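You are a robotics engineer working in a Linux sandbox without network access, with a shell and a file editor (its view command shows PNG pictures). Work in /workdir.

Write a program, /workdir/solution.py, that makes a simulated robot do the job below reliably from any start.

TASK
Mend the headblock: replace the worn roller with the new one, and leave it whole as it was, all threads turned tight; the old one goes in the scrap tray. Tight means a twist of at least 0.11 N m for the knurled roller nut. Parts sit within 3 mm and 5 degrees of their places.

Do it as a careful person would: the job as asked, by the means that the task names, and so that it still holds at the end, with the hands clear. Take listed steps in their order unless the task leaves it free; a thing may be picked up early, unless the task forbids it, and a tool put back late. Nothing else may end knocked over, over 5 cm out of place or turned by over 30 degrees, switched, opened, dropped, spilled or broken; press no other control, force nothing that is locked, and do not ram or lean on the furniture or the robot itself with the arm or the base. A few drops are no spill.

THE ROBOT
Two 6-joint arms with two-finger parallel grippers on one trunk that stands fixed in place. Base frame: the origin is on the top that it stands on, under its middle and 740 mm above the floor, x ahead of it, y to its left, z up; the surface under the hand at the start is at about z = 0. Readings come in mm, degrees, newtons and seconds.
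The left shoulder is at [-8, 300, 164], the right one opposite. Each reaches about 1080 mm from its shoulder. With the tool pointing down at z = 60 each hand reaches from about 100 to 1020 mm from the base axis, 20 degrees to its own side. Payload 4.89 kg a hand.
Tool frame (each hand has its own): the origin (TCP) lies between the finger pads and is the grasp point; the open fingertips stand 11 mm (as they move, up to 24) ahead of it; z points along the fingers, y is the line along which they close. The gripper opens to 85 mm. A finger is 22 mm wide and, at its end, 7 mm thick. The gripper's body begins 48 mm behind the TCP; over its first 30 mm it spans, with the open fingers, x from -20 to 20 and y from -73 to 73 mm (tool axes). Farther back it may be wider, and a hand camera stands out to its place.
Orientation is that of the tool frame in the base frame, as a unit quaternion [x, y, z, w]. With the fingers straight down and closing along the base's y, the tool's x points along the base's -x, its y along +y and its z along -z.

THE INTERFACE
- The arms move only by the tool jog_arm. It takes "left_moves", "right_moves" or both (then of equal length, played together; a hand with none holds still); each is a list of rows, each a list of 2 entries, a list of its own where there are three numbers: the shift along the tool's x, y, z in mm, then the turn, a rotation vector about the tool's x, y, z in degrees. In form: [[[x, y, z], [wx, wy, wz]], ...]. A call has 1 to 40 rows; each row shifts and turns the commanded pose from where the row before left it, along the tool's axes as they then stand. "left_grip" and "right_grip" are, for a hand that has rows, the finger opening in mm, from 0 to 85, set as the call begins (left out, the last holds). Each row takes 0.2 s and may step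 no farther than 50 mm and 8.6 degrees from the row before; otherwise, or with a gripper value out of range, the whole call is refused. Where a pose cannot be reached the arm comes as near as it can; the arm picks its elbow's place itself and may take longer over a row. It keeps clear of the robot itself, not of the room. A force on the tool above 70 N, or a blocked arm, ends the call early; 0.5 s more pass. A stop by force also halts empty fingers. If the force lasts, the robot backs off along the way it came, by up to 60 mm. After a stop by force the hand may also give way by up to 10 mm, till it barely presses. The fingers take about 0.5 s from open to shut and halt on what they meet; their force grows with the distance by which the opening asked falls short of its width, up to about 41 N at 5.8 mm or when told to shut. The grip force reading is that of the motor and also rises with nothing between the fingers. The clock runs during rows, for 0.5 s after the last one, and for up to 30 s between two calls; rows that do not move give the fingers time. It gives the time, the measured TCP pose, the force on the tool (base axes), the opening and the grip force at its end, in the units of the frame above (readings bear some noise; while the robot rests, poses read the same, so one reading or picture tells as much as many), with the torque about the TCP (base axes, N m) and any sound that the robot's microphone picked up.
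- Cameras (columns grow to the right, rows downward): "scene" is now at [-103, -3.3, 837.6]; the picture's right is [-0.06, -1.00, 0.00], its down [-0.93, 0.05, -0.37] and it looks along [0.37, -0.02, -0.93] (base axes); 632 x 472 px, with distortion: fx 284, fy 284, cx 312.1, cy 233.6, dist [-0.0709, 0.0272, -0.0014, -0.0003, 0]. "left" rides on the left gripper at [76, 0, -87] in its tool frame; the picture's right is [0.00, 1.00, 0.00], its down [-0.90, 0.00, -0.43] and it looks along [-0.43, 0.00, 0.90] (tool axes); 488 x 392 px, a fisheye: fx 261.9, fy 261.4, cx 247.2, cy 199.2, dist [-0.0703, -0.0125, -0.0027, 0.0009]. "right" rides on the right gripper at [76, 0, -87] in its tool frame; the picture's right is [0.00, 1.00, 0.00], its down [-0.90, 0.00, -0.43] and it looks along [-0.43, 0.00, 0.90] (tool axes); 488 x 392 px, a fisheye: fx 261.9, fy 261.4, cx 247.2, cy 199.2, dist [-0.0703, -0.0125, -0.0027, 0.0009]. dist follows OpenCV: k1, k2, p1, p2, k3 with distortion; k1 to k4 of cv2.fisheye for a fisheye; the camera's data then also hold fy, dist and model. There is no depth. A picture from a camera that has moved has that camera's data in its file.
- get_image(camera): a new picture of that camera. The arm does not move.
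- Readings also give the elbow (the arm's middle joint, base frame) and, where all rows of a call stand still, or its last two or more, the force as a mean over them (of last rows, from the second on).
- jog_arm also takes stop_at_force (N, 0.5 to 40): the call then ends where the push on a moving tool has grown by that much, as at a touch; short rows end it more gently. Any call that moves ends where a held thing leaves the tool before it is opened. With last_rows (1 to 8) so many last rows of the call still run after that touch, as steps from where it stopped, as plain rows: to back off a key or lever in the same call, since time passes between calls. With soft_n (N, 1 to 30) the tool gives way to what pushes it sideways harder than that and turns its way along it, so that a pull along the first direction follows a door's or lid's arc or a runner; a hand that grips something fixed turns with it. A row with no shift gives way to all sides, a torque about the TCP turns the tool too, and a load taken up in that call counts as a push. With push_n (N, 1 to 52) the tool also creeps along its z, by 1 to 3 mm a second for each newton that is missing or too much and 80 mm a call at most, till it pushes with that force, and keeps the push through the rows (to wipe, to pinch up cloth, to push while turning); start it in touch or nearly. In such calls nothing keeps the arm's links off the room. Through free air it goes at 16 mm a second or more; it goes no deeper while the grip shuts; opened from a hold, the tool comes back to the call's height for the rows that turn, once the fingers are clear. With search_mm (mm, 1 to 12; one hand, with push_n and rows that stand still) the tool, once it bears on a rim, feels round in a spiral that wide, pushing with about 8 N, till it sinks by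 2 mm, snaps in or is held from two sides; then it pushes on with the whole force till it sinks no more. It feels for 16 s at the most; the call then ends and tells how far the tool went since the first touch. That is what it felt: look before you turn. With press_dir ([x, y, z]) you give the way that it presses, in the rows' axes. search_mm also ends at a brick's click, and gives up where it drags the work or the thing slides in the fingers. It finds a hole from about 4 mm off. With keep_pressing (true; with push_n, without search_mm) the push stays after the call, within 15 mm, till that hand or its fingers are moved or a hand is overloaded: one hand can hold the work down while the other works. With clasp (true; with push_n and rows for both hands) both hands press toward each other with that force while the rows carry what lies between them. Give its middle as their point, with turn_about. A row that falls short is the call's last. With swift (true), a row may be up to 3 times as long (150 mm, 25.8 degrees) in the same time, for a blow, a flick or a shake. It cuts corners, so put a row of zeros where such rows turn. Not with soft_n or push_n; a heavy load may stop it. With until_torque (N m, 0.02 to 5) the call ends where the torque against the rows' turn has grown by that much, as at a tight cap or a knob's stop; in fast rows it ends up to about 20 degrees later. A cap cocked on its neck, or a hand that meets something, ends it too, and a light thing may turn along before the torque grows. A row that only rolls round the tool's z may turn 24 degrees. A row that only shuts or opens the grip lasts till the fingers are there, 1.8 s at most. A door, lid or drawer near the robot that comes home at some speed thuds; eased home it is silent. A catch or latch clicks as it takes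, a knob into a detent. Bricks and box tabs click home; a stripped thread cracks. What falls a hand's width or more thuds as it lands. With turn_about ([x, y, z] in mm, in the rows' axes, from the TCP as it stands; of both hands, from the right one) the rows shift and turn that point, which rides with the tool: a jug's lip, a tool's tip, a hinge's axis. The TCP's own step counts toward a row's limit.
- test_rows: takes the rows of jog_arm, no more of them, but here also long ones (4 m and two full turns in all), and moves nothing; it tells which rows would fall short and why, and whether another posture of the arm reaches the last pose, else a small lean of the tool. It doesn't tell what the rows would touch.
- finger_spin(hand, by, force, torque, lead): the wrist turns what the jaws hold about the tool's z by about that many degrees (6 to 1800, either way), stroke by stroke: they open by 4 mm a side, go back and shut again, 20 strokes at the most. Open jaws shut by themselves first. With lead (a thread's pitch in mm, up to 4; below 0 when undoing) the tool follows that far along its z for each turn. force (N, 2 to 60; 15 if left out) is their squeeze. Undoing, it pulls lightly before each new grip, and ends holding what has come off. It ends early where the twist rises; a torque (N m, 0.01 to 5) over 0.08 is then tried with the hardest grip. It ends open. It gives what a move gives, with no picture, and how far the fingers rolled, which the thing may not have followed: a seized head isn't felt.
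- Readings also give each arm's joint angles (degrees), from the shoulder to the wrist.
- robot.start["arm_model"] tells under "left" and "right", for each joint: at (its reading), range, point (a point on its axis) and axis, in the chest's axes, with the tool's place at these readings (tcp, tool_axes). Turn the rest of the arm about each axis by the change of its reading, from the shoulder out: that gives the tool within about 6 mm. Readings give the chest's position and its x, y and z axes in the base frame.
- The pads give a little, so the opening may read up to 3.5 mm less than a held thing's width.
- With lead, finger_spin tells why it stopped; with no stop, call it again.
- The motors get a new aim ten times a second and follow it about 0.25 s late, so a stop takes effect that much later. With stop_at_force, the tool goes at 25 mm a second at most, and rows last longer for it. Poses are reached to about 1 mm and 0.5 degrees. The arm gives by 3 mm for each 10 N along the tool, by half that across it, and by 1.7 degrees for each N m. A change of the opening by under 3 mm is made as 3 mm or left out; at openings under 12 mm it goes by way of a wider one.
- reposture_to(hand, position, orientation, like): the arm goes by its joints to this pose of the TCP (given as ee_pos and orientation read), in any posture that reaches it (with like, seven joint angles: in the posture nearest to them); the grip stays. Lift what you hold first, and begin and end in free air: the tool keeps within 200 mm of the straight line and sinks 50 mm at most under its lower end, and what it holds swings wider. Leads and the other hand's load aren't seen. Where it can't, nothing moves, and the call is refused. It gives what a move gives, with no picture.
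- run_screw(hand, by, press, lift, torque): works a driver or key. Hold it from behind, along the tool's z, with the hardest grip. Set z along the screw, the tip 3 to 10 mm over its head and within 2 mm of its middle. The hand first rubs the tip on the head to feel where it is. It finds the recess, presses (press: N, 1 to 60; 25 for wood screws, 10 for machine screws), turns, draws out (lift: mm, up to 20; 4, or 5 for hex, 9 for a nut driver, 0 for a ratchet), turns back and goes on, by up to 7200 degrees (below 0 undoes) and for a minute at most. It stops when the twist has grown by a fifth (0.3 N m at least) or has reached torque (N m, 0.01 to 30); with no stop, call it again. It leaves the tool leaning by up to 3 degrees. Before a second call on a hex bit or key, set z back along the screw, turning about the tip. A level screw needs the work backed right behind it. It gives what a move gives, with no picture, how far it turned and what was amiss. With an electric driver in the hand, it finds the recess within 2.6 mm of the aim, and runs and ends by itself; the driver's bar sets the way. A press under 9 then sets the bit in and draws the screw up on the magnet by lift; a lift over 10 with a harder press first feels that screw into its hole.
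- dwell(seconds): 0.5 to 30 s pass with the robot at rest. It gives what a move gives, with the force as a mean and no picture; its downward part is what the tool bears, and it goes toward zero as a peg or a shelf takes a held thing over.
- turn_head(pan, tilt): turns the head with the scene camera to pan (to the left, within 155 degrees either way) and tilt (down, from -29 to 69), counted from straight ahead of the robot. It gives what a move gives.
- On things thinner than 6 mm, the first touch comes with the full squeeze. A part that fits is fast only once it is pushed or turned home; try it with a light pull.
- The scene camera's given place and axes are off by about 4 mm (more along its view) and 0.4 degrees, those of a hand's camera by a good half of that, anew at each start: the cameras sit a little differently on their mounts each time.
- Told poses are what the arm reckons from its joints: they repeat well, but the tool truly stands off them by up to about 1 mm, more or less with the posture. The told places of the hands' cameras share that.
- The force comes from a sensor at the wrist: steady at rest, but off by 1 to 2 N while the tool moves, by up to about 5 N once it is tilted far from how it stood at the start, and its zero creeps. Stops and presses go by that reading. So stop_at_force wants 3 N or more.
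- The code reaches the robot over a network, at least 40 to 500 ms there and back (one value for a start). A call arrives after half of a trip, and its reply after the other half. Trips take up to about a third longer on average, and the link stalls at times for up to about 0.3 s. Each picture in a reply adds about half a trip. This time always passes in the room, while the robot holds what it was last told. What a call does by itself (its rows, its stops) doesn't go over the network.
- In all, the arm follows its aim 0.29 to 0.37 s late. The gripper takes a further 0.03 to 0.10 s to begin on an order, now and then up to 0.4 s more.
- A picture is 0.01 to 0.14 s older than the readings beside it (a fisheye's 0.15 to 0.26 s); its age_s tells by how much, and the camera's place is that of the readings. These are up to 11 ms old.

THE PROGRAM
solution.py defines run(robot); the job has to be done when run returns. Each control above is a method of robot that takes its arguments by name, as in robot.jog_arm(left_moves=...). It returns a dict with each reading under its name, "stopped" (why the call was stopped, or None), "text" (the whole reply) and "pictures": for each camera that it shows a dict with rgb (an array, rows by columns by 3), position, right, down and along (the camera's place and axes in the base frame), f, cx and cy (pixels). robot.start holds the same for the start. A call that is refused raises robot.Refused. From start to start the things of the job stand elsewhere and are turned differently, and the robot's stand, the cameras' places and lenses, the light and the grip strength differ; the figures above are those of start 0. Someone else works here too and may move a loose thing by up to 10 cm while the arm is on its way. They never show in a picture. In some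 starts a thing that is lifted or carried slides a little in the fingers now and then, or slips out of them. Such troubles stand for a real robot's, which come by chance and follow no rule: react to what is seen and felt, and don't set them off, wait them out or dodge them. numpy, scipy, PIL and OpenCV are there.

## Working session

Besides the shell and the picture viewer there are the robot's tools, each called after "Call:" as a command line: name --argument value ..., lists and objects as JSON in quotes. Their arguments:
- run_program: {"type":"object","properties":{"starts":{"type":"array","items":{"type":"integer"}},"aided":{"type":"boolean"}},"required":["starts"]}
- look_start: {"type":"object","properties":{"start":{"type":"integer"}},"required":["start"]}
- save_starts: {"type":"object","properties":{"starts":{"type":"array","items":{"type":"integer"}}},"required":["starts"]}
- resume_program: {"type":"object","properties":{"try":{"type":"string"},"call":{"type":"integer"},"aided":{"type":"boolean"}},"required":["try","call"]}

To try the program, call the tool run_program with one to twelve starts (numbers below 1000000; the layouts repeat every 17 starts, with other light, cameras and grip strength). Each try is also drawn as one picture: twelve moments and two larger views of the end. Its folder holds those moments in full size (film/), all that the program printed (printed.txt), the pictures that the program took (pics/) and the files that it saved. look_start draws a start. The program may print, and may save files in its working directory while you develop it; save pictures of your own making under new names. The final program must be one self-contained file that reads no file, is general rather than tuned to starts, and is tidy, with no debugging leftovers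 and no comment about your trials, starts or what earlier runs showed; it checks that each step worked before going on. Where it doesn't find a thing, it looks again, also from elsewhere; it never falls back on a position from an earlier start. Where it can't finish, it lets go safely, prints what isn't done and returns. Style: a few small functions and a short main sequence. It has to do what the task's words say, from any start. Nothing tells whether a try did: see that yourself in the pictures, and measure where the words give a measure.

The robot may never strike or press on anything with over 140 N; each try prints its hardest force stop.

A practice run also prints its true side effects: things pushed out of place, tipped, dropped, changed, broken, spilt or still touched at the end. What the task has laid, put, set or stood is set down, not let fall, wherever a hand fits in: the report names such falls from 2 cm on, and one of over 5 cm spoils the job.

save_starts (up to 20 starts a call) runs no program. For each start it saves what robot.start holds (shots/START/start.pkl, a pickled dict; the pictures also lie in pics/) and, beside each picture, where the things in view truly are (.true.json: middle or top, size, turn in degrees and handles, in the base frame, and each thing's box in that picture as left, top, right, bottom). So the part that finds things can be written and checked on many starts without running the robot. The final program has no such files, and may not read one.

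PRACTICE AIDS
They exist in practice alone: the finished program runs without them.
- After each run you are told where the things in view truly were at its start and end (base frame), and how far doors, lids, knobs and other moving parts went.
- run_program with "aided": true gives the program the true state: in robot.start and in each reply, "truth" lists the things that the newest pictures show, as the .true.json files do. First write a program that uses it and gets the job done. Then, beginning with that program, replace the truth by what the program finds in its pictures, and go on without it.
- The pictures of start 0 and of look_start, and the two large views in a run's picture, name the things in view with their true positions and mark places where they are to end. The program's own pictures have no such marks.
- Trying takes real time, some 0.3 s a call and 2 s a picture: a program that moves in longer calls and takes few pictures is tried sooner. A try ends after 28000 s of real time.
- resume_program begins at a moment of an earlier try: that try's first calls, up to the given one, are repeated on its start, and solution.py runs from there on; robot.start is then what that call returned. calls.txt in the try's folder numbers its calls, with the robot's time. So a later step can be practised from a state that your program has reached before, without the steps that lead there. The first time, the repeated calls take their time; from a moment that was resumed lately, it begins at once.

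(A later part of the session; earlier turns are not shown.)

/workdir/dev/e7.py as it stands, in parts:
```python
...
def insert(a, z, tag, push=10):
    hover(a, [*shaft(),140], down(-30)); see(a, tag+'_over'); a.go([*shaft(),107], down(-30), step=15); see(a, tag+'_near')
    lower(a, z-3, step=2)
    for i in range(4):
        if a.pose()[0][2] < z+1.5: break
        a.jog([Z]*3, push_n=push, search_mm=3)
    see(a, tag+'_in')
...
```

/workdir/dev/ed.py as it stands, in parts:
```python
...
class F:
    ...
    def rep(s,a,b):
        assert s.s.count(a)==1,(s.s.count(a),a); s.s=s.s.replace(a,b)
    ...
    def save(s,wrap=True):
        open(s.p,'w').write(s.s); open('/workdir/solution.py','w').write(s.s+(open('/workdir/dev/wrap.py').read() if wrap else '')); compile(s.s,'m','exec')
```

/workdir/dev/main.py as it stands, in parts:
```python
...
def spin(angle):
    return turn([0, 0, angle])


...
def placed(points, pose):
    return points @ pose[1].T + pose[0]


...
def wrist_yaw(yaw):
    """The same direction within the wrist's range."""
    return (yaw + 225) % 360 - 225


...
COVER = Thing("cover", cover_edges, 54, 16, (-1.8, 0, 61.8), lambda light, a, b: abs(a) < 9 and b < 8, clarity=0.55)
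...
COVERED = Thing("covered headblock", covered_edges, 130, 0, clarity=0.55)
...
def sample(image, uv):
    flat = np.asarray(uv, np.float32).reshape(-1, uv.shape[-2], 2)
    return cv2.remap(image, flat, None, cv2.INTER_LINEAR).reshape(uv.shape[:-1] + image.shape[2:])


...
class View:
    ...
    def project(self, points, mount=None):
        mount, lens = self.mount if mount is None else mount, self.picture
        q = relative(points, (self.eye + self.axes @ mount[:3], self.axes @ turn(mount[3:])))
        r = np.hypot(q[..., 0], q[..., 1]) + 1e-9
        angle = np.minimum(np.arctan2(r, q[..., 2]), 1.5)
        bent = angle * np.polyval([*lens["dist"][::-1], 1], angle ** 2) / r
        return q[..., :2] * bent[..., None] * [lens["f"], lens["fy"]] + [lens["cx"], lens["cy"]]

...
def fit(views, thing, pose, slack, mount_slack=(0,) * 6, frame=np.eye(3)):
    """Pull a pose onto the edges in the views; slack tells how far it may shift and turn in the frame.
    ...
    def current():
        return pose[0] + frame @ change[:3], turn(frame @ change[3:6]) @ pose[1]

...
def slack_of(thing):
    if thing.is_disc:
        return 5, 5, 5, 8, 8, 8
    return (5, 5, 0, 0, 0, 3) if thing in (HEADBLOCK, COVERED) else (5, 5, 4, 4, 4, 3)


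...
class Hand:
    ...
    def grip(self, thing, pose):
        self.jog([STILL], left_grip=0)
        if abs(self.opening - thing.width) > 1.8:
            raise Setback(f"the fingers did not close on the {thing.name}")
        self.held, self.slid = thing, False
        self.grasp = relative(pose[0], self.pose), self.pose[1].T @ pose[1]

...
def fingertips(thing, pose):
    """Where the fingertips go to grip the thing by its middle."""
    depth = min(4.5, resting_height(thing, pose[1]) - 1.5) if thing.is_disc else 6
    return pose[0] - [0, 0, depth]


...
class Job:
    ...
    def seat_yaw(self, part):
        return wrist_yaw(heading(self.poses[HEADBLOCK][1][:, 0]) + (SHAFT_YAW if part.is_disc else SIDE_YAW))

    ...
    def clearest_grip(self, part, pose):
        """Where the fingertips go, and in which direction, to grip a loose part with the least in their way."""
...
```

```bash
cd /workdir && sed -n 331,640p dev/main.py
```

```text
            segments = view.edges(thing, current())
            total += len(segments)
            segments = segments[view.shows(segments.mean(1))]
            if len(segments):
                matches.append((view, relative(segments.mean(1), current()),
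                                *view.match(segments, reach, view.mount + change[6:])))
        if not matches:
            return 0.0, pose, views[0].mount
        clear = np.concatenate([match[4] for match in matches])
        miss = misses(least_squares(residuals, change[free], x_scale=slack[free], ftol=1e-4).x)
    return clear @ np.exp(-0.5 * miss ** 2) / max(len(miss), 0.4 * total), current(), views[0].mount + change[6:]


def slack_of(thing):
    if thing.is_disc:
        return 5, 5, 5, 8, 8, 8
    return (5, 5, 0, 0, 0, 3) if thing in (HEADBLOCK, COVERED) else (5, 5, 4, 4, 4, 3)


def distinct(view, hits, apart):
    """The hits, less those that the view shows closer than apart to a better one."""
    kept = []
    for hit in best_first(hits):
        way = (hit[1][0] - view.eye) / np.linalg.norm(hit[1][0] - view.eye)
        if all(np.linalg.norm(np.cross(way, pose[0] - view.eye)) > apart for _, pose in kept):
            kept.append(hit)
    return kept


def find(view, thing, middles, half, leniency=0.0):
    """Poses of the thing within half of any of the middles as (merit, pose), the most convincing first."""
    def in_sight(pose):
        return view.shows(view.edges(thing, pose).mean(1)).mean()

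    def rated(score, pose):
        """Nothing is as dark as the black roller, whereas bare metal may vanish on the white plate."""
        contrast = np.clip(view.contrast(thing, pose) - 5, -5 if thing.shade < 0 else 0, 3) if thing.shade else 0
        return score + 0.04 * contrast - 0.5 * max(0.8 - in_sight(pose), 0), pose

    turns, step = (DISC_TURNS, 1.0) if thing.is_disc else (LEVEL_TURNS, 2.5)
    hits = [hit for middle in middles for hit in scan(view, thing, turns, np.array(middle, float), half, step)]
    hits = [rated(score, pose) for score, pose in best_first(hits)[:200]
            if (in_sight(pose) > 0.75 or not thing.is_disc) and thing.tint(*view.colour(thing, pose))]
    found = []
    for _, pose in distinct(view, hits, 4)[:8 if thing.is_disc else 4]:
        if not thing.is_disc:
            near = [spin(flip + a) @ pose[1] for flip in (0, 180) for a in range(-3, 4)]
            pose = (scan(view, thing, near, pose[0], 10, 1.0) + [(0, pose)])[0][1]
        found.append(rated(*fit([view], thing, pose, slack_of(thing))[:2]))
    return [hit for hit in distinct(view, found, 0.7 * thing.width) if hit[0] > thing.clarity - leniency]


def settle(views, thing, pose):
    """Fit a loose thing to the views, and take it as lying flat on a floor where it looks so."""
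    clarity, pose, _ = fit(views, thing, pose, slack_of(thing))
    level = min((floor + thing.height / 2 for floor in FLOORS), key=lambda z: abs(z - pose[0][2]))
    if abs(level - pose[0][2]) > 4:
        level = pose[0][2]
    flat = fit(views, thing, (np.r_[pose[0][:2], level], spin(heading(pose[1][:, 0]))), (3, 3, 0, 0, 0, 2))[:2]
    return flat if tilt(pose[1]) < (22 if thing.is_disc else 4) or flat[0] > 0.95 * clarity else (clarity, pose)


def crossing(views, places):
    """The point where the lines of sight to these places meet."""
    ways = [(place - view.eye) / np.linalg.norm(place - view.eye) for view, place in zip(views, places)]
    across = [np.eye(3) - np.outer(way, way) for way in ways]
    return np.linalg.solve(sum(across), sum(matrix @ place for matrix, place in zip(across, places)))


# ---------------------------------------------------------------- moving

def pose_of(state, hand):
    return np.array(state[hand + "_ee_pos"], float), Rotation.from_quat(state[hand + "_orientation"]).as_matrix()


def rows_along(poses):
    return [[relative(b[0], a).tolist(), Rotation.from_matrix(a[1].T @ b[1]).as_rotvec(degrees=True).tolist()]
            for a, b in zip(poses, poses[1:])]


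class Hand:
    """The left hand, its camera and what it holds."""

    def __init__(self, robot):
        self.robot, self.state = robot, robot.start
        self.mount = np.zeros(6)
        self.gate = None           # ways between the headblock and the open table lead through here
        self.held = None
        self.grasp = None          # pose of the held thing in the tool's frame
        self.slid = False
        self.replies = ""          # the robot's replies, which tell what it has heard

    @property
    def pose(self):
        return pose_of(self.state, "left")

    @property
    def opening(self):
        return self.state["left_grip_width"]

    @property
    def carried(self):
        return placed(self.grasp[0], self.pose), self.pose[1] @ self.grasp[1]

    def angles(self):
        """Yaw and lean of the tool, the yaw counted as the wrist has turned."""
        axes, joints = self.pose[1], self.state["left_joint angles"]
        yaw = heading(axes[:, 1]) - 90
        return yaw + 360 * round((joints[-1] - joints[0] - yaw) / 360), -np.degrees(np.arcsin(axes[2, 0]))

    def levelling_lean(self):
        """The lean of the tool at which the held thing would lie level; if on edge, with its near face up."""
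        axis = self.grasp[1][:, 2]
        if abs(axis[2]) > 0.25:
            axis = axis * -np.sign(axis[2])
        elif (self.pose[1] @ axis)[0] > 0:
            axis = -axis
        return np.degrees(np.arctan2(-axis[0], -axis[2]))

    def jog(self, rows, **options):
        """Play the rows; returns why they were stopped, if they were."""
        for first in range(0, len(rows), 40):
            self.state = self.robot.jog_arm(left_moves=rows[first:first + 40], **options)
            self.replies += self.state["text"]
            if self.held and ("left the tool" in (self.state["stopped"] or "") or self.opening < self.held.width - 3):
                raise Setback(f"the {self.held.name} slipped from the fingers")
            if self.state["stopped"]:
                break
        return self.state["stopped"]

    def slide(self, place, step, **options):
        start, axes = self.pose
        count = int(np.linalg.norm(place - start) / step) + 1
        return self.jog(rows_along([(p, axes) for p in np.linspace(start, place, count + 1)]), **options)

    def rise(self, by, step=5):
        return self.slide(self.pose[0] + [0, 0, by], step)

    def lower(self, place, wary_from):
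        """Go down to the place, slowly from that height on; returns whether something was touched."""
        if self.pose[0][2] > wary_from and self.slide(np.r_[place[:2], wary_from], 5, stop_at_force=7):
            return True
        return bool(self.slide(place, 1.5, stop_at_force=6))

    def travel(self, place, yaw, lean=0.0):
        """Go up, across and down to the place."""
        start, angles, gate = self.pose[0], np.array(self.angles()), self.gate
        height, corners = max(start[2], place[2], CARRY), [start[:2], place[:2]]
        if gate is not None and (start[1] - gate[1]) * (place[1] - gate[1]) < 0 and max(start[0], place[0]) > gate[0] + 65:
            corners.insert(1, gate)
        way = [np.r_[start, angles], np.r_[start[:2], height, angles]]
        way += [np.r_[corner, height, yaw, lean] for corner in corners[1:]] + [np.r_[place, yaw, lean]]
        poses = [self.pose]
        for a, b in zip(way, way[1:]):
            count = int(np.ceil(max(np.linalg.norm((b - a)[:3]) / 40, np.linalg.norm((b - a)[3:]) / 8)))
            poses += [(p[:3], tool_axes(*p[3:])) for p in np.linspace(a, b, count + 1)[len(poses) > 1:]]
        stopped = self.jog(rows_along(poses) + [STILL])
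        if not stopped and np.linalg.norm(self.pose[0] - place) > 4:
            stopped = self.slide(place, 20)
        if stopped or np.linalg.norm(self.pose[0] - place) > 8 or abs(self.angles()[0] - yaw) > 4:
            raise Setback(f"the hand did not get where it was sent ({stopped or 'out of reach'})")

    def look(self, place, yaw):
        """Take a picture from there, and see in it how a held thing sits."""
        way = place[:2] - LEFT_BASE
        self.travel(np.r_[LEFT_BASE + way * max(215 / np.linalg.norm(way), 1), place[2]], yaw)
        view = View(self.robot.get_image(camera="left")["pictures"]["left"], self.pose, self.opening, self.mount)
        if self.held:
            self.check_grasp(view)
            view.hide(self.held, self.carried)
        return view

    def check_grasp(self, view):
        (place, axes), tool = self.carried, self.pose[1]
        starts = [(place, axes)] + [pose for _, pose in scan(view, self.held, [axes], place, 8, 0.7)[:2]]
        fits = [fit([view], self.held, start, (3, 2, 0, 0, 4, 1), frame=tool) for start in starts]
        clarity, pose, _ = max(fits, key=lambda result: result[0])
        self.slid |= clarity < 0.35 or abs((pose[0] - place) @ tool[:, 0]) > 3 or tilt(axes.T @ pose[1]) > 7
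        if clarity >= 0.35:
            self.grasp = relative(pose[0], self.pose), tool.T @ pose[1]

    def grip(self, thing, pose):
        self.jog([STILL], left_grip=0)
        if abs(self.opening - thing.width) > 1.8:
            raise Setback(f"the fingers did not close on the {thing.name}")
        self.held, self.slid = thing, False
        self.grasp = relative(pose[0], self.pose), self.pose[1].T @ pose[1]

    def release(self, opening):
        self.held = None
        self.jog([STILL], left_grip=opening)

    def twist(self, by, **options):
        """Turn the nut in the jaws along its thread; returns why that stopped, if it did."""
        self.held = None
        self.state = self.robot.finger_spin(hand="left", by=by, force=25, lead=float(np.copysign(PITCH, by)), **options)
        return self.state["stopped"]


def park_right_arm(robot, state):
    """Swing the right arm up and round its base, out of the left arm's way; returns the new readings."""
    start, axes = pose_of(state, "right")
    way = start[:2] - RIGHT_BASE
    polar = np.linspace([min(np.linalg.norm(way), 400), heading(way)], [292, 62], 31)
    heights = np.clip(np.linspace(450, 710, 31), min(start[2], 650), 650)
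    swing = [np.r_[RIGHT_BASE + spin(angle)[:2, 0] * radius, z] for (radius, angle), z in zip(polar, heights)]
    places = [*np.linspace(start, swing[0], 10), *swing[1:]]
    state = robot.jog_arm(right_moves=rows_along([(place, axes) for place in places]))
    if np.linalg.norm(pose_of(state, "right")[0] - swing[-1]) > 30:
        raise Setback("the right arm did not get out of the way")
    return state


# ---------------------------------------------------------------- the job

def resting_height(thing, axes):
    """How high the thing's middle stands over what it rests on."""
    angle = np.radians(tilt(axes))
    return thing.width / 2 * np.sin(angle) + thing.height / 2 * np.cos(angle)


def fingertips(thing, pose):
    """Where the fingertips go to grip the thing by its middle."""
    depth = min(4.5, resting_height(thing, pose[1]) - 1.5) if thing.is_disc else 6
    return pose[0] - [0, 0, depth]


def loose_levels(thing):
    """Heights near which the middle of a loose thing is looked for."""
    return [thing.height / 2 + z for z in ((4, 19, 38, 56) if thing.is_disc else (8, 33, 58, 83))]


def jaw_opening(thing):
    return thing.width + (9 if thing.width > 30 and thing.is_disc else 13)


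class Job:
    def __init__(self, robot):
        self.hand = Hand(robot)
        self.poses = {}                              # where the things were last seen or left
        self.mounted = {COVER, NUT, SPACER, WORN}
        self.table = None                            # a view of the open table
        self.blocked = []                            # grips on the way to which the fingers met something

    def seat(self, part):
        return placed(np.array(part.seat, float), self.poses[HEADBLOCK]), self.poses[HEADBLOCK][1]

    def leeway(self, places):
        """How far places are from the robot's bases, the table's edge and the corner where the leaflet stands."""
        x, y, gate = places[..., 0], places[..., 1], self.hand.gate
        corner = 450 - x if gate is None else np.maximum(gate[0] + 85 - x, y - gate[1] + 60)
        left, right = (np.hypot(x - a, y - b) for a, b in (LEFT_BASE, RIGHT_BASE))
        return np.min([left - 150, 900 - left, right - 130, np.hypot(x, y) - 90, corner, 690 - x], 0)

    def is_fitting(self, place):
        """Whether the place lies inside one of the headblock's fittings other than the shaft."""
        x, y, z = relative(place, self.poses[HEADBLOCK])
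        return any(np.hypot(x - a, y - b) < radius + 4 and z < top for a, b, radius, top in FITTINGS[:-1])

    def sweep(self, thing, levels):
        """Look round from one lookout after another, and yield what may be the thing."""
        near = self.poses[thing][0][:2] if thing in self.poses else self.hand.gate
        lookouts = LOOKOUTS if near is None else sorted(LOOKOUTS, key=lambda at: np.linalg.norm(near - at[:2]) - at[2])
        if thing in self.poses and self.leeway(near) > 40:
            lookouts = [(*near, 0), *lookouts]
        half = 60 if thing.is_disc else 150
        for x, y, yaw in lookouts:
            view = self.hand.look([x, y, OVERVIEW], yaw)
            ticks = np.arange(half - 300, 300, 2 * half)
            middles = [[x + dx, y + dy, z] for dx in ticks for dy in ticks for z in levels]
            found = find(view, thing, middles, half + 4, leniency=0.08 * thing.is_disc)
            yield from (pose for _, pose in found if self.leeway(pose[0]) > 0)

    def measure(self, thing, place):
        """The pose of the thing from two close views, or None if it is not near that place."""
        aside = max(np.array([[70, -40], [-70, -40], [0, -80]]), key=lambda offset: self.leeway(place[:2] + offset))
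        views, places = [], []
        for offset in (aside, 0):
            views.append(self.hand.look([*(place[:2] + offset), max(CARRY, place[2] + 65)], SIDE_YAW))
            middles = [place] + [[*place[:2], z] for z in loose_levels(thing) if not places]
            found = find(views[-1], thing, middles, 45)
            if not found:
                return None
            place, axes = max(found, key=lambda hit: hit[0] - 0.005 * np.linalg.norm((hit[1][0] - place)[:2]))[1]
            places.append(place)
        clarity, pose = settle(views, thing, (crossing(views, places), axes))
        other = LOOKALIKE.get(thing)
        if other in self.poses and other not in self.mounted and np.linalg.norm(self.poses[other][0] - pose[0]) < 12:
            return None
        if self.is_fitting(pose[0]) or (other and settle(views, other, pose)[0] > clarity + 0.04):
            return None
        return pose if clarity > 0.8 * thing.clarity and -4 < pose[0][2] - resting_height(thing, pose[1]) < 95 else None

    def locate(self, thing):
        """Find a loose thing: first where it was, then all round."""
        pose = self.measure(thing, self.poses[thing][0]) if thing in self.poses else None
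        sightings = (pose for pose in self.sweep(thing, loose_levels(thing)) if not self.is_fitting(pose[0]))
        while pose is None:
            sighting = next(sightings, None)
            if sighting is None:
                raise Setback(f"the {thing.name} is nowhere to be seen")
            pose = self.measure(thing, sighting[0])
        self.poses[thing] = pose
        return pose

    def seat_yaw(self, part):
        return wrist_yaw(heading(self.poses[HEADBLOCK][1][:, 0]) + (SHAFT_YAW if part.is_disc else SIDE_YAW))

    def look_at_seat(self, part, aside=0):
        place, axes = self.seat(part)
```

```bash
cd /workdir && sed -n 641,1000p dev/main.py
```

```text
        height = CARRY if part.is_disc else CARRY + 25
        return self.hand.look([*(place - aside * axes[:, 0])[:2], height], self.seat_yaw(part))

    def sight_headblock(self, part, model=HEADBLOCK):
        """Look down on the part's seat and see where the headblock stands now; returns the view."""
        for _ in range(2):
            view, (place, axes) = self.look_at_seat(part), self.poses[HEADBLOCK]
            near = scan(view, model, [spin(a) @ axes for a in range(-8, 9)], place, 20, 1.0)
            clarity, pose, _ = fit([view], model, near[0][1] if near else (place, axes), slack_of(model))
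            if clarity > model.clarity:
                self.poses[HEADBLOCK] = pose
                return view
            pose = next(self.sweep(HEADBLOCK, [PLATE]), (place, axes))
            flipped = pose[1][:, 0] @ axes[:, 0] < 0
            self.poses[HEADBLOCK] = pose[0], spin(180 * flipped) @ pose[1]
        raise Setback("the headblock is not to be made out")

    def calibrate(self, cover):
        """See the covered headblock from three sides, which tells how the camera sits on the hand."""
        views, poses = [], []
        for yaw in (90, 0, -90):
            views.append(self.hand.look([*cover[0][:2], CARRY + 20], yaw))
            found = find(views[-1], COVER, [[*cover[0][:2], PLATE + COVER.seat[2]]], 25)
            if not found:
                return False
            poses.append(found[0][1])
        middle = np.r_[(poses[0][0] + poses[2][0])[:2] / 2, PLATE + COVER.seat[2]]
        for view in views:
            view.mount = np.r_[np.mean([(middle - pose[0]) @ v.axes for v, pose in zip(views, poses)], 0), 0, 0, 0]
        axes = spin(heading(poses[0][1][:, 0]))
        clarity, pose, mount = fit(views, COVERED, (middle - axes @ COVER.seat, axes), slack_of(COVERED), (2, 2, 2, 0.3, 0.3, 0.3))
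        if clarity > COVERED.clarity:
            self.poses[HEADBLOCK], self.hand.mount, self.hand.gate = pose, mount, pose[0][:2] + [0, 240]
        return HEADBLOCK in self.poses

    def prepare(self):
        self.hand.travel(np.array(REST), 0)
        self.hand.state = park_right_arm(self.hand.robot, self.hand.state)
        if not any(self.calibrate(cover) for cover in self.sweep(COVER, [PLATE + COVER.seat[2]])):
            raise Setback("the headblock is nowhere to be seen")
        self.survey_table()

    def survey_table(self):
        self.table = self.hand.look([400, max(self.hand.gate[1] + 220, 250), OVERVIEW], 0)

    def free_spot(self, part):
        """The spot of bare table nearest to the headblock that has room for the part and the hand."""
        room, gate = (115 if part is COVER else 65), self.hand.gate
        grid = level_grid([*self.table.tool[0][:2], 0], 80, 4.0)
        free = self.table.bare(grid) & self.table.shows(grid)
        for thing, pose in self.poses.items():
            if thing is not part and thing is not HEADBLOCK:
                size = np.ptp(thing.edges(np.array([0, 0, 1e3])).reshape(-1, 3), axis=0) / 2
                free &= (abs(relative(grid, pose)[..., :2]) > size[:2]).any(-1)
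        clearance = 4 * cv2.distanceTransform(np.pad(free, 1).astype(np.uint8), cv2.DIST_L2, 5)[1:-1, 1:-1]
        clearance[(self.leeway(grid) < 125) | (grid[..., 1] < gate[1])] = 0
        worth = np.minimum(clearance, room) - 0.05 * np.linalg.norm(grid[..., :2] - gate, axis=-1)
        best = np.unravel_index(np.argmax(worth), worth.shape)
        if clearance[best] < room - 25:
            self.survey_table()
            raise Setback(f"there is no room on the table for the {part.name}")
        return grid[best]

    def obstacles(self, part):
        """Points on top of what stands about: the other things, the headblock's fittings and the trunk."""
        above, headblock = np.array([0, 0, 1e3]), self.poses[HEADBLOCK]
        things = {**self.poses, **{other: self.seat(other) for other in self.mounted}}
        edges = [placed(thing.edges(above), pose) for thing, pose in things.items() if thing is not part]
        edges += [placed(arc(radius, top) + [x, y, 0], headblock) for x, y, radius, top in FITTINGS]
        return np.concatenate(edges + [arc(75, 300)])[:, 0]

    def clearest_grip(self, part, pose):
        """Where the fingertips go, and in which direction, to grip a loose part with the least in their way."""
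        (middle, axes), points, half = pose, self.obstacles(part), jaw_opening(part) / 2
        tips = fingertips(part, pose)
        if not part.is_disc:
            yaw = wrist_yaw(heading(axes[:, 0]) + SIDE_YAW)
            grips = [(tips + along * axes[:, 1], y) for along in range(-75, 76, 15) for y in (yaw, wrist_yaw(yaw + 180))]
        elif tilt(axes) > 4:
            grips = [(tips, wrist_yaw(heading(axes[:, 2]) + flip)) for flip in (0, 180)]
        else:
            grips = [(tips, yaw) for yaw in range(-180, 91, 15)]

        def cost(grip):
            x, y, z = relative(points, (grip[0], tool_axes(grip[1]))).T
            fingers = (abs(x) < 14) & (abs(y) < half + 11) & (z < 1)
            links = (abs(x) < 22) & (abs(y) < half + 35) & (z < -32)
            camera = (0 < x) & (x < 105) & (abs(y) < 35) & (z < -77)
            awkward = abs(grip[1] + 60) / 200 + 100 * (not -195 < grip[1] < 100) + np.linalg.norm(grip[0] - tips) / 100
            tried = sum(np.linalg.norm(grip[0] - at) < 10 and abs(spin(grip[1] - yaw)[0, 0]) > 0.8 for at, yaw in self.blocked)
            return np.sum(fingers | links | camera) + awkward + 30 * tried

        tips, yaw = min(grips, key=cost)
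        return (tips, *reaching_in(tips, yaw)) if part.is_disc and tilt(axes) < 4 else (tips, yaw, 0.0)

    def pick(self, part, pose, on_seat):
        """Grip the part where it is, and lift it."""
        hand = self.hand
        tips, yaw, lean = (fingertips(part, pose), self.seat_yaw(part), 0) if on_seat else self.clearest_grip(part, pose)
        place = tips - tip_ahead(part.width) * tool_axes(yaw, lean)[:, 2]
        hand.travel(np.r_[place[:2], hand.pose[0][2]], yaw, lean)
        hand.release(jaw_opening(part))
        if hand.lower(place, place[2] + 12):
            hand.rise(1.5)
            if hand.pose[0][2] > place[2] + 6:
                self.blocked.append((tips, yaw))
                raise Setback(f"the fingers met something on the way to the {part.name}")
        if on_seat and part is NUT:
            self.unscrew(pose)
        else:
            hand.grip(part, pose)
        if hand.rise(35):
            raise Setback(f"the {part.name} does not come free")

    def unscrew(self, pose):
        hand = self.hand
        offset = relative(pose[0], hand.pose)
        for _ in range(6):
            stopped = hand.twist(-900)
            if stopped:
                break
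        if "come off" not in (stopped or ""):
            raise Setback(f"the nut did not come off ({stopped})")
        hand.grip(NUT, (placed(offset, hand.pose), pose[1]))

    def fetch(self, part):
        """Get the part into the fingers, level and by its middle; that may take laying it down in between."""
        if part in self.mounted:
            self.sight_headblock(part, HEADBLOCK if part.is_disc else COVERED)
            self.mounted.remove(part)
            self.poses[part] = self.seat(part)
            return self.pick(part, self.seat(part), on_seat=True)
        for _ in range(3):
            pose, seat = self.locate(part), self.seat(part)
            if part.is_disc and np.linalg.norm((pose[0] - seat[0])[:2]) < 6:
                return self.pick(part, (pose[0], seat[1]), on_seat=True)
            self.pick(part, pose, on_seat=False)
            if tilt(self.hand.grasp[1]) < 4 and abs(self.hand.grasp[0][0]) < 7:
                return None
            self.lay_aside()
        raise Setback(f"the {part.name} does not lie flat")

    def set_down(self, floor, yaw, lean=0.0):
        """Lower the held part until it rests on the floor there, and let go."""
        hand, part, axes = self.hand, self.hand.held, tool_axes(yaw, lean)
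        place = floor + [0, 0, resting_height(part, axes @ hand.grasp[1])] - axes @ hand.grasp[0]
        hand.travel(np.r_[place[:2], CARRY], yaw, lean)
        if not hand.lower(place - [0, 0, 9], place[2] + 13) or hand.pose[0][2] > place[2] + 14:
            raise Setback(f"the {part.name} did not come to rest where it should")
        middle, axes = hand.carried
        self.poses[part] = np.r_[middle[:2], floor[2] + part.height / 2], np.eye(3) if part.is_disc else axes
        hand.release(jaw_opening(part))
        hand.rise(30, step=10)

    def lay_aside(self):
        """Put the held part on the table; one that is held on edge is leant over, so that it comes to lie flat."""
        hand, part = self.hand, self.hand.held
        spot, lean = self.free_spot(part), hand.levelling_lean()
        view = hand.look([*spot[:2], CARRY], SIDE_YAW)
        around = level_grid(spot, 10, 4.0)
        if np.sum(view.shows(around) & ~view.bare(around)) > 60:
            self.survey_table()
            spot = self.free_spot(part)
        self.set_down(spot, SIDE_YAW, np.clip(lean, -45, 40) if abs(lean) > 7 else 0)

    def take_off(self, part):
        self.fetch(part)
        self.lay_aside()

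    def scrap(self, part):
        if TRAY not in self.poses:
            self.locate(TRAY)
        self.fetch(part)
        tray = self.locate(TRAY)
        floor = placed(np.array([0, 0, 4 - TRAY.height / 2]), tray)
        self.set_down(floor, *reaching_in(floor, SIDE_YAW))
        tray = self.locate(TRAY)
        inside = relative(self.locate(part)[0], tray)
        if (abs(inside) > [42, 32, 12]).any():
            raise Setback(f"the {part.name} is not in the tray")

    def aim(self, part):
        """Bring the held part over its seat; returns where the TCP will be once it is seated."""
        hand = self.hand
        if part.is_disc:
            self.sight_headblock(part)
        elif fit([self.look_at_seat(part, 60)], HEADBLOCK, self.poses[HEADBLOCK], (0.2, 0.1, 0, 0, 0, 0.1))[0] < 0.35:
            raise Setback("the headblock has moved")
        if hand.slid:
            raise Setback(f"the {part.name} has slid in the fingers")
        (seat, axes), yaw, lean = self.seat(part), hand.angles()[0], 0.0
        if not part.is_disc:
            yaw, lean = wrist_yaw(yaw + heading(axes[:, 0]) - heading(hand.carried[1][:, 0])), hand.levelling_lean()
        place = seat - tool_axes(yaw, lean) @ hand.grasp[0]
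        hand.travel(np.r_[place[:2], CARRY], yaw, lean)
        return place

    def thread(self, place, top, tolerance, feel_anyway=False):
        """Lower the held part over a shaft or pins that end at top, feeling for them where it catches."""
        hand = self.hand
        hand.lower(place - [0, 0, 3], top + hand.held.height / 2 + hand.grasp[0][2] + 4)
        for attempt in range(5):
            if hand.pose[0][2] > place[2] + tolerance or (feel_anyway and not attempt):
                hand.jog([STILL] * 3, push_n=9, search_mm=3)
        if abs(hand.pose[0][2] - place[2]) > tolerance + 2 * (hand.pose[0][2] < place[2]):
            raise Setback(f"the {hand.held.name} does not go on")

    def confirm_seated(self, part):
        self.poses[part] = self.seat(part)
        view = self.sight_headblock(part, HEADBLOCK if part.is_disc else COVERED)
        seat = self.seat(part)
        clarity, pose, _ = fit([view], part, seat, (0.1, 0.1, 4, 2, 2, 1))
        if clarity < 0.3 or np.linalg.norm(pose[0] - seat[0]) > 2.5 or tilt(pose[1]) > (6 if part.is_disc else 3):
            raise Setback(f"the {part.name} does not sit in its place")
        self.mounted.add(part)

    def slip_on(self, part):
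        self.fetch(part)
        self.thread(self.aim(part), SHAFT_TOP, 2)
        self.hand.release(jaw_opening(part))
        self.confirm_seated(part)

    def screw_on(self, part):
        self.fetch(part)
        self.thread(self.aim(part) + [0, 0, THREAD], SHAFT_TOP, 1.8, feel_anyway=True)
        self.poses[part] = self.seat(part)
        for _ in range(4):
            stopped = self.hand.twist(1080, torque=TORQUE)
            if stopped:
                break
        if "torque asked for" not in (stopped or ""):
            raise Setback(f"the nut did not come tight ({stopped})")
        self.confirm_seated(part)

    def snap_on(self, part):
        hand = self.hand
        self.sight_headblock(NUT)
        self.fetch(part)
        place = self.aim(part)
        hand.replies = ""
        self.thread(place, PIN_TOP, 5.5)
        for push in (30, 48):
            if "snap" not in hand.replies:
                hand.jog([STILL] * 5, push_n=push)
        if "snap" not in hand.replies and hand.pose[0][2] > place[2] + 1.5:
            raise Setback("the cover does not snap home")
        hand.release(jaw_opening(part))
        self.confirm_seated(part)

    def recover(self):
        """After a setback: get clear, and put down whatever is still in the fingers."""
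        hand = self.hand
        if hand.held and hand.opening < hand.held.width - 3:
            self.poses[hand.held] = np.r_[hand.carried[0][:2], PLATE], np.eye(3)
            hand.held = None
        if hand.held:
            hand.rise(np.clip(CARRY - hand.pose[0][2], 0, 45))
            self.lay_aside()
        else:
            hand.release(max(hand.opening, 38))
            hand.rise(max(CARRY - hand.pose[0][2], 0), step=10)

    def persist(self, step):
        """Try a step until it has worked; returns whether it did."""
        for attempt in range(TRIES):
            try:
                if attempt:
                    self.recover()
                step()
                return True
            except (Setback, self.hand.robot.Refused) as trouble:
                print("Setback:", trouble)
        return False

    def withdraw(self):
        self.recover()
        self.hand.travel(np.array(REST), 0)


def run(robot):
    job = Job(robot)
    steps = [("find the headblock", job.prepare),
             ("take off the cover", partial(job.take_off, COVER)),
             ("unscrew the nut", partial(job.take_off, NUT)),
             ("take off the spacer", partial(job.take_off, SPACER)),
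             ("put the worn roller in the scrap tray", partial(job.scrap, WORN)),
             ("fit the new roller", partial(job.slip_on, NEW)),
             ("refit the spacer", partial(job.slip_on, SPACER)),
             ("screw the nut tight", partial(job.screw_on, NUT)),
             ("refit the cover", partial(job.snap_on, COVER))]
    while steps and job.persist(steps[0][1]):
        steps.pop(0)
    job.persist(job.withdraw)
    print("Not done: " + ", ".join(name for name, _ in steps) if steps else "The headblock is mended.")
```

```bash
cd /workdir && awk 'length>120 {print NR": "length}' dev/main.py; python3 -m pyflakes dev/main.py 2>&1 | head; python3 - <<'E'
import re,ast
s=open('/workdir/dev/main.py').read()
t=ast.parse(s)
names=set()
for n in ast.walk(t):
    if isinstance(n,(ast.FunctionDef,ast.ClassDef)): names.add(n.name)
for n in t.body:
    if isinstance(n,ast.Assign):
        for x in ast.walk(n.targets[0]):
            if isinstance(x,ast.Name): names.add(x.id)
print([n for n in names if len(re.findall(r'\b'+n+r'\b',s))<2])
E
cat dev/ed.py
```

```text
243: 123
321: 124
479: 123
671: 131
718: 121
730: 127
739: 121
python3.13: No module named pyflakes
['run']
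import sys
class F:
    def __init__(s,p='/workdir/dev/main.py'): s.p=p; s.s=open(p).read()
    def rep(s,a,b):
        assert s.s.count(a)==1,(s.s.count(a),a); s.s=s.s.replace(a,b)
    def between(s,a,b,new):
        assert s.s.count(a)==1,(s.s.count(a),a); i=s.s.index(a); j=s.s.index(b,i+1); s.s=s.s[:i]+new+s.s[j:]
    def save(s,wrap=True):
        open(s.p,'w').write(s.s); open('/workdir/solution.py','w').write(s.s+(open('/workdir/dev/wrap.py').read() if wrap else '')); compile(s.s,'m','exec')
```

```bash
cd /workdir && python3 - <<'E'
import sys; sys.path.insert(0,'/workdir/dev')
from ed import F
f=F()
f.rep('''        seen = (sample(self.open, self.project(points)) > 0) & (ray @ self.axes[:, 2] > 0.5 * np.linalg.norm(ray, axis=-1))
''','''        ahead = ray @ self.axes[:, 2] > 0.5 * np.linalg.norm(ray, axis=-1)
        seen = ahead & (sample(self.open, self.project(points)) > 0)
''')
f.rep('''        change[free] = values
        return np.concatenate([((view.project(placed(points, current()), view.mount + change[6:]) - target) * normal).sum(1)
                               for view, points, target, normal, _ in matches])
''','''        change[free] = values
        gaps = [(view.project(placed(points, current()), view.mount + change[6:]) - target) * normal
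                for view, points, target, normal, _ in matches]
        return np.concatenate(gaps).sum(1)
''')
f.rep('''        if gate is not None and (start[1] - gate[1]) * (place[1] - gate[1]) < 0 and max(start[0], place[0]) > gate[0] + 65:
''','''        crosses = gate is not None and (start[1] - gate[1]) * (place[1] - gate[1]) < 0
        if crosses and max(start[0], place[0]) > gate[0] + 65:
''')
f.rep('''        clarity, pose, mount = fit(views, COVERED, (middle - axes @ COVER.seat, axes), slack_of(COVERED), (2, 2, 2, 0.3, 0.3, 0.3))
''','''        guess = middle - axes @ COVER.seat, axes
        clarity, pose, mount = fit(views, COVERED, guess, slack_of(COVERED), mount_slack=(2, 2, 2, 0.3, 0.3, 0.3))
''')
f.rep('''            grips = [(tips + along * axes[:, 1], y) for along in range(-75, 76, 15) for y in (yaw, wrist_yaw(yaw + 180))]
''','''            grips = [(tips + along * axes[:, 1], way) for along in range(-75, 76, 15)
                     for way in (yaw, wrist_yaw(yaw + 180))]
''')
f.rep('''            tried = sum(np.linalg.norm(grip[0] - at) < 10 and abs(spin(grip[1] - yaw)[0, 0]) > 0.8 for at, yaw in self.blocked)
''','''            tried = sum(np.linalg.norm(grip[0] - at) < 10 and abs(spin(grip[1] - way)[0, 0]) > 0.8
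                        for at, way in self.blocked)
''')
f.rep('''        tips, yaw, lean = (fingertips(part, pose), self.seat_yaw(part), 0) if on_seat else self.clearest_grip(part, pose)
''','''        if on_seat:
            tips, yaw, lean = fingertips(part, pose), self.seat_yaw(part), 0
        else:
            tips, yaw, lean = self.clearest_grip(part, pose)
''')
f.save(wrap=False)
E
awk 'length>120 {print NR": "length}' solution.py; md5sum solution.py dev/main.py; tail -5 solution.py
```

```text
bfd74e35c5b27e3c78a28c3ffb86da1d  solution.py
bfd74e35c5b27e3c78a28c3ffb86da1d  dev/main.py
             ("refit the cover", partial(job.snap_on, COVER))]
    while steps and job.persist(steps[0][1]):
        steps.pop(0)
    job.persist(job.withdraw)
    print("Not done: " + ", ".join(name for name, _ in steps) if steps else "The headblock is mended.")
```

Call:
run_program --starts '[102,103,104,105,106,107]' --aided false

```text
start 102: the program ran to its end; ended at 743 s after 177 calls; force stops 0; side effects: none; picture: runs/020_start102/film.png
truly, at the start (base frame, mm): new roller middle [276.0, 106.0, 23.0], turned 67.0 degrees; head cover middle [213.0, -170.0, 95.0], turned -90.0 degrees; worn roller middle [203.0, -208.0, 46.0], turned -90.0 degrees; scrap tray top [203.0, 202.0, 19.0], turned 78.0 degrees; headblock leaflet middle [416.0, -326.0, 133.0], turned -93.0 degrees; crew t-shirt middle [509.0, 40.0, 11.0], its own corners (two of the hem, then the upper outer ends) [[389.0, 16.0, 11.0], [389.0, 83.0, 8.0], [480.0, 112.0, 9.0], [477.0, -33.0, 11.0]], the middle of its top edge [385.0, 39.0, 7.0], 26% lying open; headblock board middle [215.0, 0.0, 8.0], turned -90.0 degrees; headblock middle [215.0, -170.0, 56.0], turned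 -90.0 degrees
truly, at the end (base frame, mm): new roller middle [202.0, -208.0, 46.0], turned 96.0 degrees; head cover middle [212.0, -170.0, 95.0], turned -90.0 degrees; worn roller middle [203.0, 203.0, 27.0], turned -150.0 degrees; scrap tray top [203.0, 202.0, 19.0], turned 78.0 degrees; scrap tray middle [203.0, 202.0, 28.0], turned 78.0 degrees; headblock board middle [215.0, 0.0, 8.0], turned -90.0 degrees; crew t-shirt middle [509.0, 40.0, 11.0], its own corners (two of the hem, then the upper outer ends) [[389.0, 16.0, 11.0], [389.0, 83.0, 8.0], [480.0, 112.0, 9.0], [477.0, -33.0, 11.0]], the middle of its top edge [385.0, 39.0, 7.0], 26% lying open; headblock middle [214.0, -170.0, 56.0], turned -90.0 degrees
The headblock is mended.

start 103: the program ran to its end; ended at 730 s after 177 calls; force stops 0; side effects: none; picture: runs/020_start103/film.png
truly, at the start (base frame, mm): new roller middle [165.0, 58.0, 23.0], turned -92.0 degrees; head cover middle [213.0, -170.0, 95.0], turned -90.0 degrees; worn roller middle [203.0, -208.0, 46.0], turned -90.0 degrees; scrap tray top [215.0, 245.0, 19.0], turned -90.0 degrees; headblock leaflet middle [493.0, -324.0, 133.0], turned -95.0 degrees; crew t-shirt middle [509.0, 40.0, 11.0], its own corners (two of the hem, then the upper outer ends) [[389.0, 16.0, 11.0], [389.0, 83.0, 8.0], [480.0, 112.0, 9.0], [477.0, -33.0, 11.0]], the middle of its top edge [385.0, 39.0, 7.0], 26% lying open; headblock middle [215.0, -170.0, 56.0], turned -90.0 degrees; headblock board middle [215.0, 0.0, 8.0], turned -90.0 degrees
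truly, at the end (base frame, mm): new roller middle [202.0, -208.0, 46.0], turned -63.0 degrees; head cover middle [212.0, -170.0, 95.0], turned -91.0 degrees; worn roller middle [215.0, 246.0, 27.0], turned -108.0 degrees; scrap tray top [215.0, 245.0, 19.0], turned -90.0 degrees; scrap tray middle [215.0, 245.0, 28.0], turned -90.0 degrees; headblock board middle [215.0, 0.0, 8.0], turned -90.0 degrees; crew t-shirt middle [509.0, 40.0, 11.0], its own corners (two of the hem, then the upper outer ends) [[389.0, 16.0, 11.0], [389.0, 83.0, 8.0], [480.0, 112.0, 9.0], [477.0, -33.0, 11.0]], the middle of its top edge [385.0, 39.0, 7.0], 26% lying open; headblock middle [214.0, -170.0, 56.0], turned -90.0 degrees
The headblock is mended.

start 104: the program ran to its end; ended at 736 s after 183 calls; force stops 0; side effects: none; picture: runs/020_start104/film.png
truly, at the start (base frame, mm): new roller middle [274.0, 105.0, 23.0], turned -98.0 degrees; roller spacer middle [203.0, -208.0, 59.0], turned -90.0 degrees; knurled roller nut middle [203.0, -208.0, 70.0], turned -90.0 degrees; head cover middle [213.0, -170.0, 95.0], turned -90.0 degrees; worn roller middle [203.0, -208.0, 46.0], turned -90.0 degrees; scrap tray top [158.0, 149.0, 19.0], turned -76.0 degrees; headblock leaflet middle [454.0, -286.0, 133.0], turned -96.0 degrees; crew t-shirt middle [509.0, 40.0, 11.0], its own corners (two of the hem, then the upper outer ends) [[389.0, 16.0, 11.0], [389.0, 83.0, 8.0], [480.0, 112.0, 9.0], [477.0, -33.0, 11.0]], the middle of its top edge [385.0, 39.0, 7.0], 26% lying open; headblock board middle [215.0, 0.0, 8.0], turned -90.0 degrees; headblock middle [215.0, -170.0, 56.0], turned -90.0 degrees; scrap tray middle [158.0, 149.0, 28.0], turned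 -76.0 degrees
truly, at the end (base frame, mm): new roller middle [202.0, -208.0, 46.0], turned -68.0 degrees; roller spacer middle [202.0, -207.0, 59.0], turned -120.0 degrees; knurled roller nut middle [202.0, -208.0, 70.0], turned -119.0 degrees; head cover middle [212.0, -170.0, 95.0], turned -90.0 degrees; worn roller middle [156.0, 146.0, 27.0], turned -150.0 degrees; scrap tray top [157.0, 149.0, 19.0], turned -76.0 degrees; scrap tray middle [157.0, 149.0, 28.0], turned -76.0 degrees; headblock board middle [215.0, 0.0, 8.0], turned -90.0 degrees; crew t-shirt middle [509.0, 40.0, 11.0], its own corners (two of the hem, then the upper outer ends) [[389.0, 16.0, 11.0], [389.0, 83.0, 8.0], [480.0, 112.0, 9.0], [477.0, -33.0, 11.0]], the middle of its top edge [385.0, 39.0, 7.0], 26% lying open; headblock middle [214.0, -170.0, 56.0], turned -90.0 degrees
The headblock is mended.

start 105: the program ran to its end; ended at 866 s after 196 calls; force stops 0; side effects: none; picture: runs/020_start105/film.png
truly, at the start (base frame, mm): new roller middle [121.0, 148.0, 17.0], turned -97.0 degrees; roller spacer middle [203.0, -208.0, 59.0], turned -90.0 degrees; head cover middle [213.0, -170.0, 95.0], turned -90.0 degrees; worn roller middle [203.0, -208.0, 46.0], turned -90.0 degrees; scrap tray top [243.0, 142.0, 19.0], turned -37.0 degrees; headblock leaflet middle [502.0, -336.0, 133.0], turned -72.0 degrees; crew t-shirt middle [509.0, 40.0, 11.0], its own corners (two of the hem, then the upper outer ends) [[389.0, 16.0, 11.0], [389.0, 83.0, 8.0], [480.0, 112.0, 9.0], [477.0, -33.0, 11.0]], the middle of its top edge [385.0, 39.0, 7.0], 26% lying open; headblock middle [215.0, -170.0, 56.0], turned -90.0 degrees
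truly, at the end (base frame, mm): new roller middle [201.0, -207.0, 46.0], turned -138.0 degrees; roller spacer middle [201.0, -206.0, 59.0], turned -121.0 degrees; head cover middle [211.0, -169.0, 95.0], turned -91.0 degrees; worn roller middle [244.0, 142.0, 27.0], turned -146.0 degrees; scrap tray top [243.0, 142.0, 19.0], turned -37.0 degrees; scrap tray middle [243.0, 142.0, 28.0], turned -37.0 degrees; headblock board middle [215.0, 0.0, 8.0], turned -90.0 degrees; crew t-shirt middle [509.0, 40.0, 11.0], its own corners (two of the hem, then the upper outer ends) [[389.0, 16.0, 11.0], [389.0, 83.0, 8.0], [480.0, 112.0, 9.0], [477.0, -33.0, 11.0]], the middle of its top edge [385.0, 39.0, 7.0], 26% lying open; headblock middle [213.0, -169.0, 56.0], turned -91.0 degrees
The headblock is mended.

start 106: the program ran to its end; ended at 766 s after 181 calls; force stops 0; side effects: none; picture: runs/020_start106/film.png
truly, at the start (base frame, mm): new roller middle [145.0, 130.0, 23.0], turned 23.0 degrees; roller spacer middle [203.0, -158.0, 59.0], turned -90.0 degrees; knurled roller nut middle [203.0, -158.0, 70.0], turned -90.0 degrees; head cover middle [213.0, -120.0, 95.0], turned -90.0 degrees; worn roller middle [203.0, -158.0, 46.0], turned -90.0 degrees; scrap tray top [265.0, 209.0, 19.0], turned -148.0 degrees; headblock leaflet middle [474.0, -297.0, 133.0], turned -77.0 degrees; crew t-shirt middle [509.0, 90.0, 11.0], its own corners (two of the hem, then the upper outer ends) [[389.0, 66.0, 11.0], [389.0, 133.0, 8.0], [480.0, 162.0, 9.0], [477.0, 17.0, 11.0]], the middle of its top edge [385.0, 88.0, 7.0], 26% lying open; scrap tray middle [265.0, 209.0, 28.0], turned -148.0 degrees; headblock board middle [215.0, 50.0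, 8.0], turned -90.0 degrees
truly, at the end (base frame, mm): new roller middle [201.0, -157.0, 46.0], turned 52.0 degrees; roller spacer middle [202.0, -158.0, 59.0], turned -118.0 degrees; knurled roller nut middle [202.0, -158.0, 70.0], turned -106.0 degrees; head cover middle [212.0, -120.0, 95.0], turned -91.0 degrees; worn roller middle [266.0, 207.0, 27.0], turned -148.0 degrees; scrap tray top [265.0, 209.0, 19.0], turned -148.0 degrees; scrap tray middle [265.0, 209.0, 28.0], turned -148.0 degrees; headblock board middle [215.0, 50.0, 8.0], turned -90.0 degrees; crew t-shirt middle [509.0, 90.0, 11.0], its own corners (two of the hem, then the upper outer ends) [[389.0, 66.0, 11.0], [389.0, 133.0, 8.0], [480.0, 162.0, 9.0], [477.0, 17.0, 11.0]], the middle of its top edge [385.0, 88.0, 7.0], 26% lying open; headblock middle [214.0, -120.0, 56.0], turned -91.0 degrees
The headblock is mended.

start 107: the program ran to its end; ended at 924 s after 221 calls; force stops 0; side effects: none; picture: runs/020_start107/film.png
truly, at the start (base frame, mm): new roller middle [188.0, 69.0, 23.0], turned -54.0 degrees; head cover middle [213.0, -170.0, 95.0], turned -90.0 degrees; worn roller middle [203.0, -208.0, 46.0], turned -90.0 degrees; scrap tray top [275.0, 177.0, 19.0], turned 159.0 degrees; headblock leaflet middle [525.0, -279.0, 133.0], turned -89.0 degrees; crew t-shirt middle [509.0, 40.0, 11.0], its own corners (two of the hem, then the upper outer ends) [[389.0, 16.0, 11.0], [389.0, 83.0, 8.0], [480.0, 112.0, 9.0], [477.0, -33.0, 11.0]], the middle of its top edge [385.0, 39.0, 7.0], 26% lying open; headblock board middle [215.0, 0.0, 8.0], turned -90.0 degrees; headblock middle [215.0, -170.0, 56.0], turned -90.0 degrees; scrap tray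 middle [275.0, 177.0, 28.0], turned 159.0 degrees
truly, at the end (base frame, mm): new roller middle [202.0, -207.0, 46.0], turned -21.0 degrees; head cover middle [212.0, -169.0, 95.0], turned -90.0 degrees; worn roller middle [274.0, 175.0, 27.0], turned -148.0 degrees; scrap tray top [275.0, 177.0, 19.0], turned 159.0 degrees; scrap tray middle [275.0, 177.0, 28.0], turned 159.0 degrees; headblock board middle [215.0, 0.0, 8.0], turned -90.0 degrees; crew t-shirt middle [509.0, 40.0, 11.0], its own corners (two of the hem, then the upper outer ends) [[389.0, 16.0, 11.0], [389.0, 83.0, 8.0], [480.0, 112.0, 9.0], [477.0, -33.0, 11.0]], the middle of its top edge [385.0, 39.0, 7.0], 26% lying open; headblock middle [214.0, -169.0, 56.0], turned -90.0 degrees
Setback: the fingers did not close on the cover
The headblock is mended.
```

View /workdir/runs/020_start107/film.png

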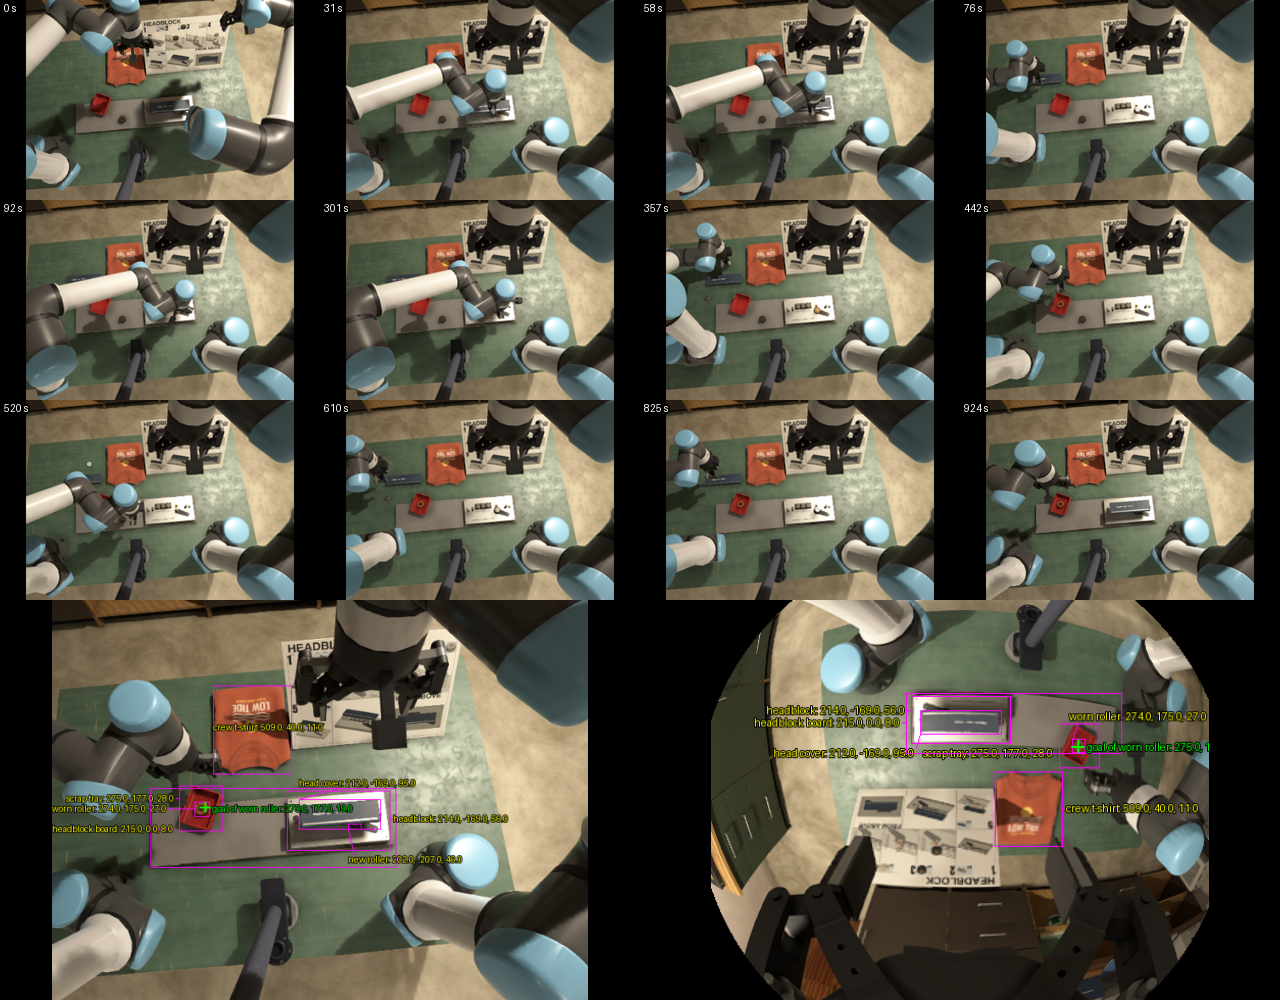

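```bash
cd /workdir && ls runs/020_start107 && cut -c1-170 runs/020_start107/calls.txt | sed -n 8,40p
```

```text
calls.txt
film
film.png
pics
printed.txt
solution.py
8 26.7 s get_image
9 31.2 s jog_arm
10 31.5 s get_image
11 38.0 s jog_arm
12 38.3 s get_image
13 44.3 s jog_arm
14 44.6 s get_image
15 46.5 s jog_arm
16 47.9 s jog_arm
17 50.7 s jog_arm
18 53.3 s jog_arm
19 55.4 s jog_arm
20 58.1 s jog_arm
21 62.7 s jog_arm
22 63.0 s get_image
23 65.0 s jog_arm
24 70.2 s jog_arm
25 72.9 s jog_arm
26 74.3 s jog_arm
27 76.1 s jog_arm
28 81.1 s jog_arm
29 82.3 s jog_arm
30 82.6 s get_image
31 85.0 s jog_arm
32 86.4 s jog_arm
33 89.0 s jog_arm
34 91.6 s jog_arm
35 154.7 s finger_spin
36 219.1 s finger_spin
37 282.6 s finger_spin
38 301.1 s finger_spin
39 302.3 s jog_arm
40 304.7 s jog_arm
```

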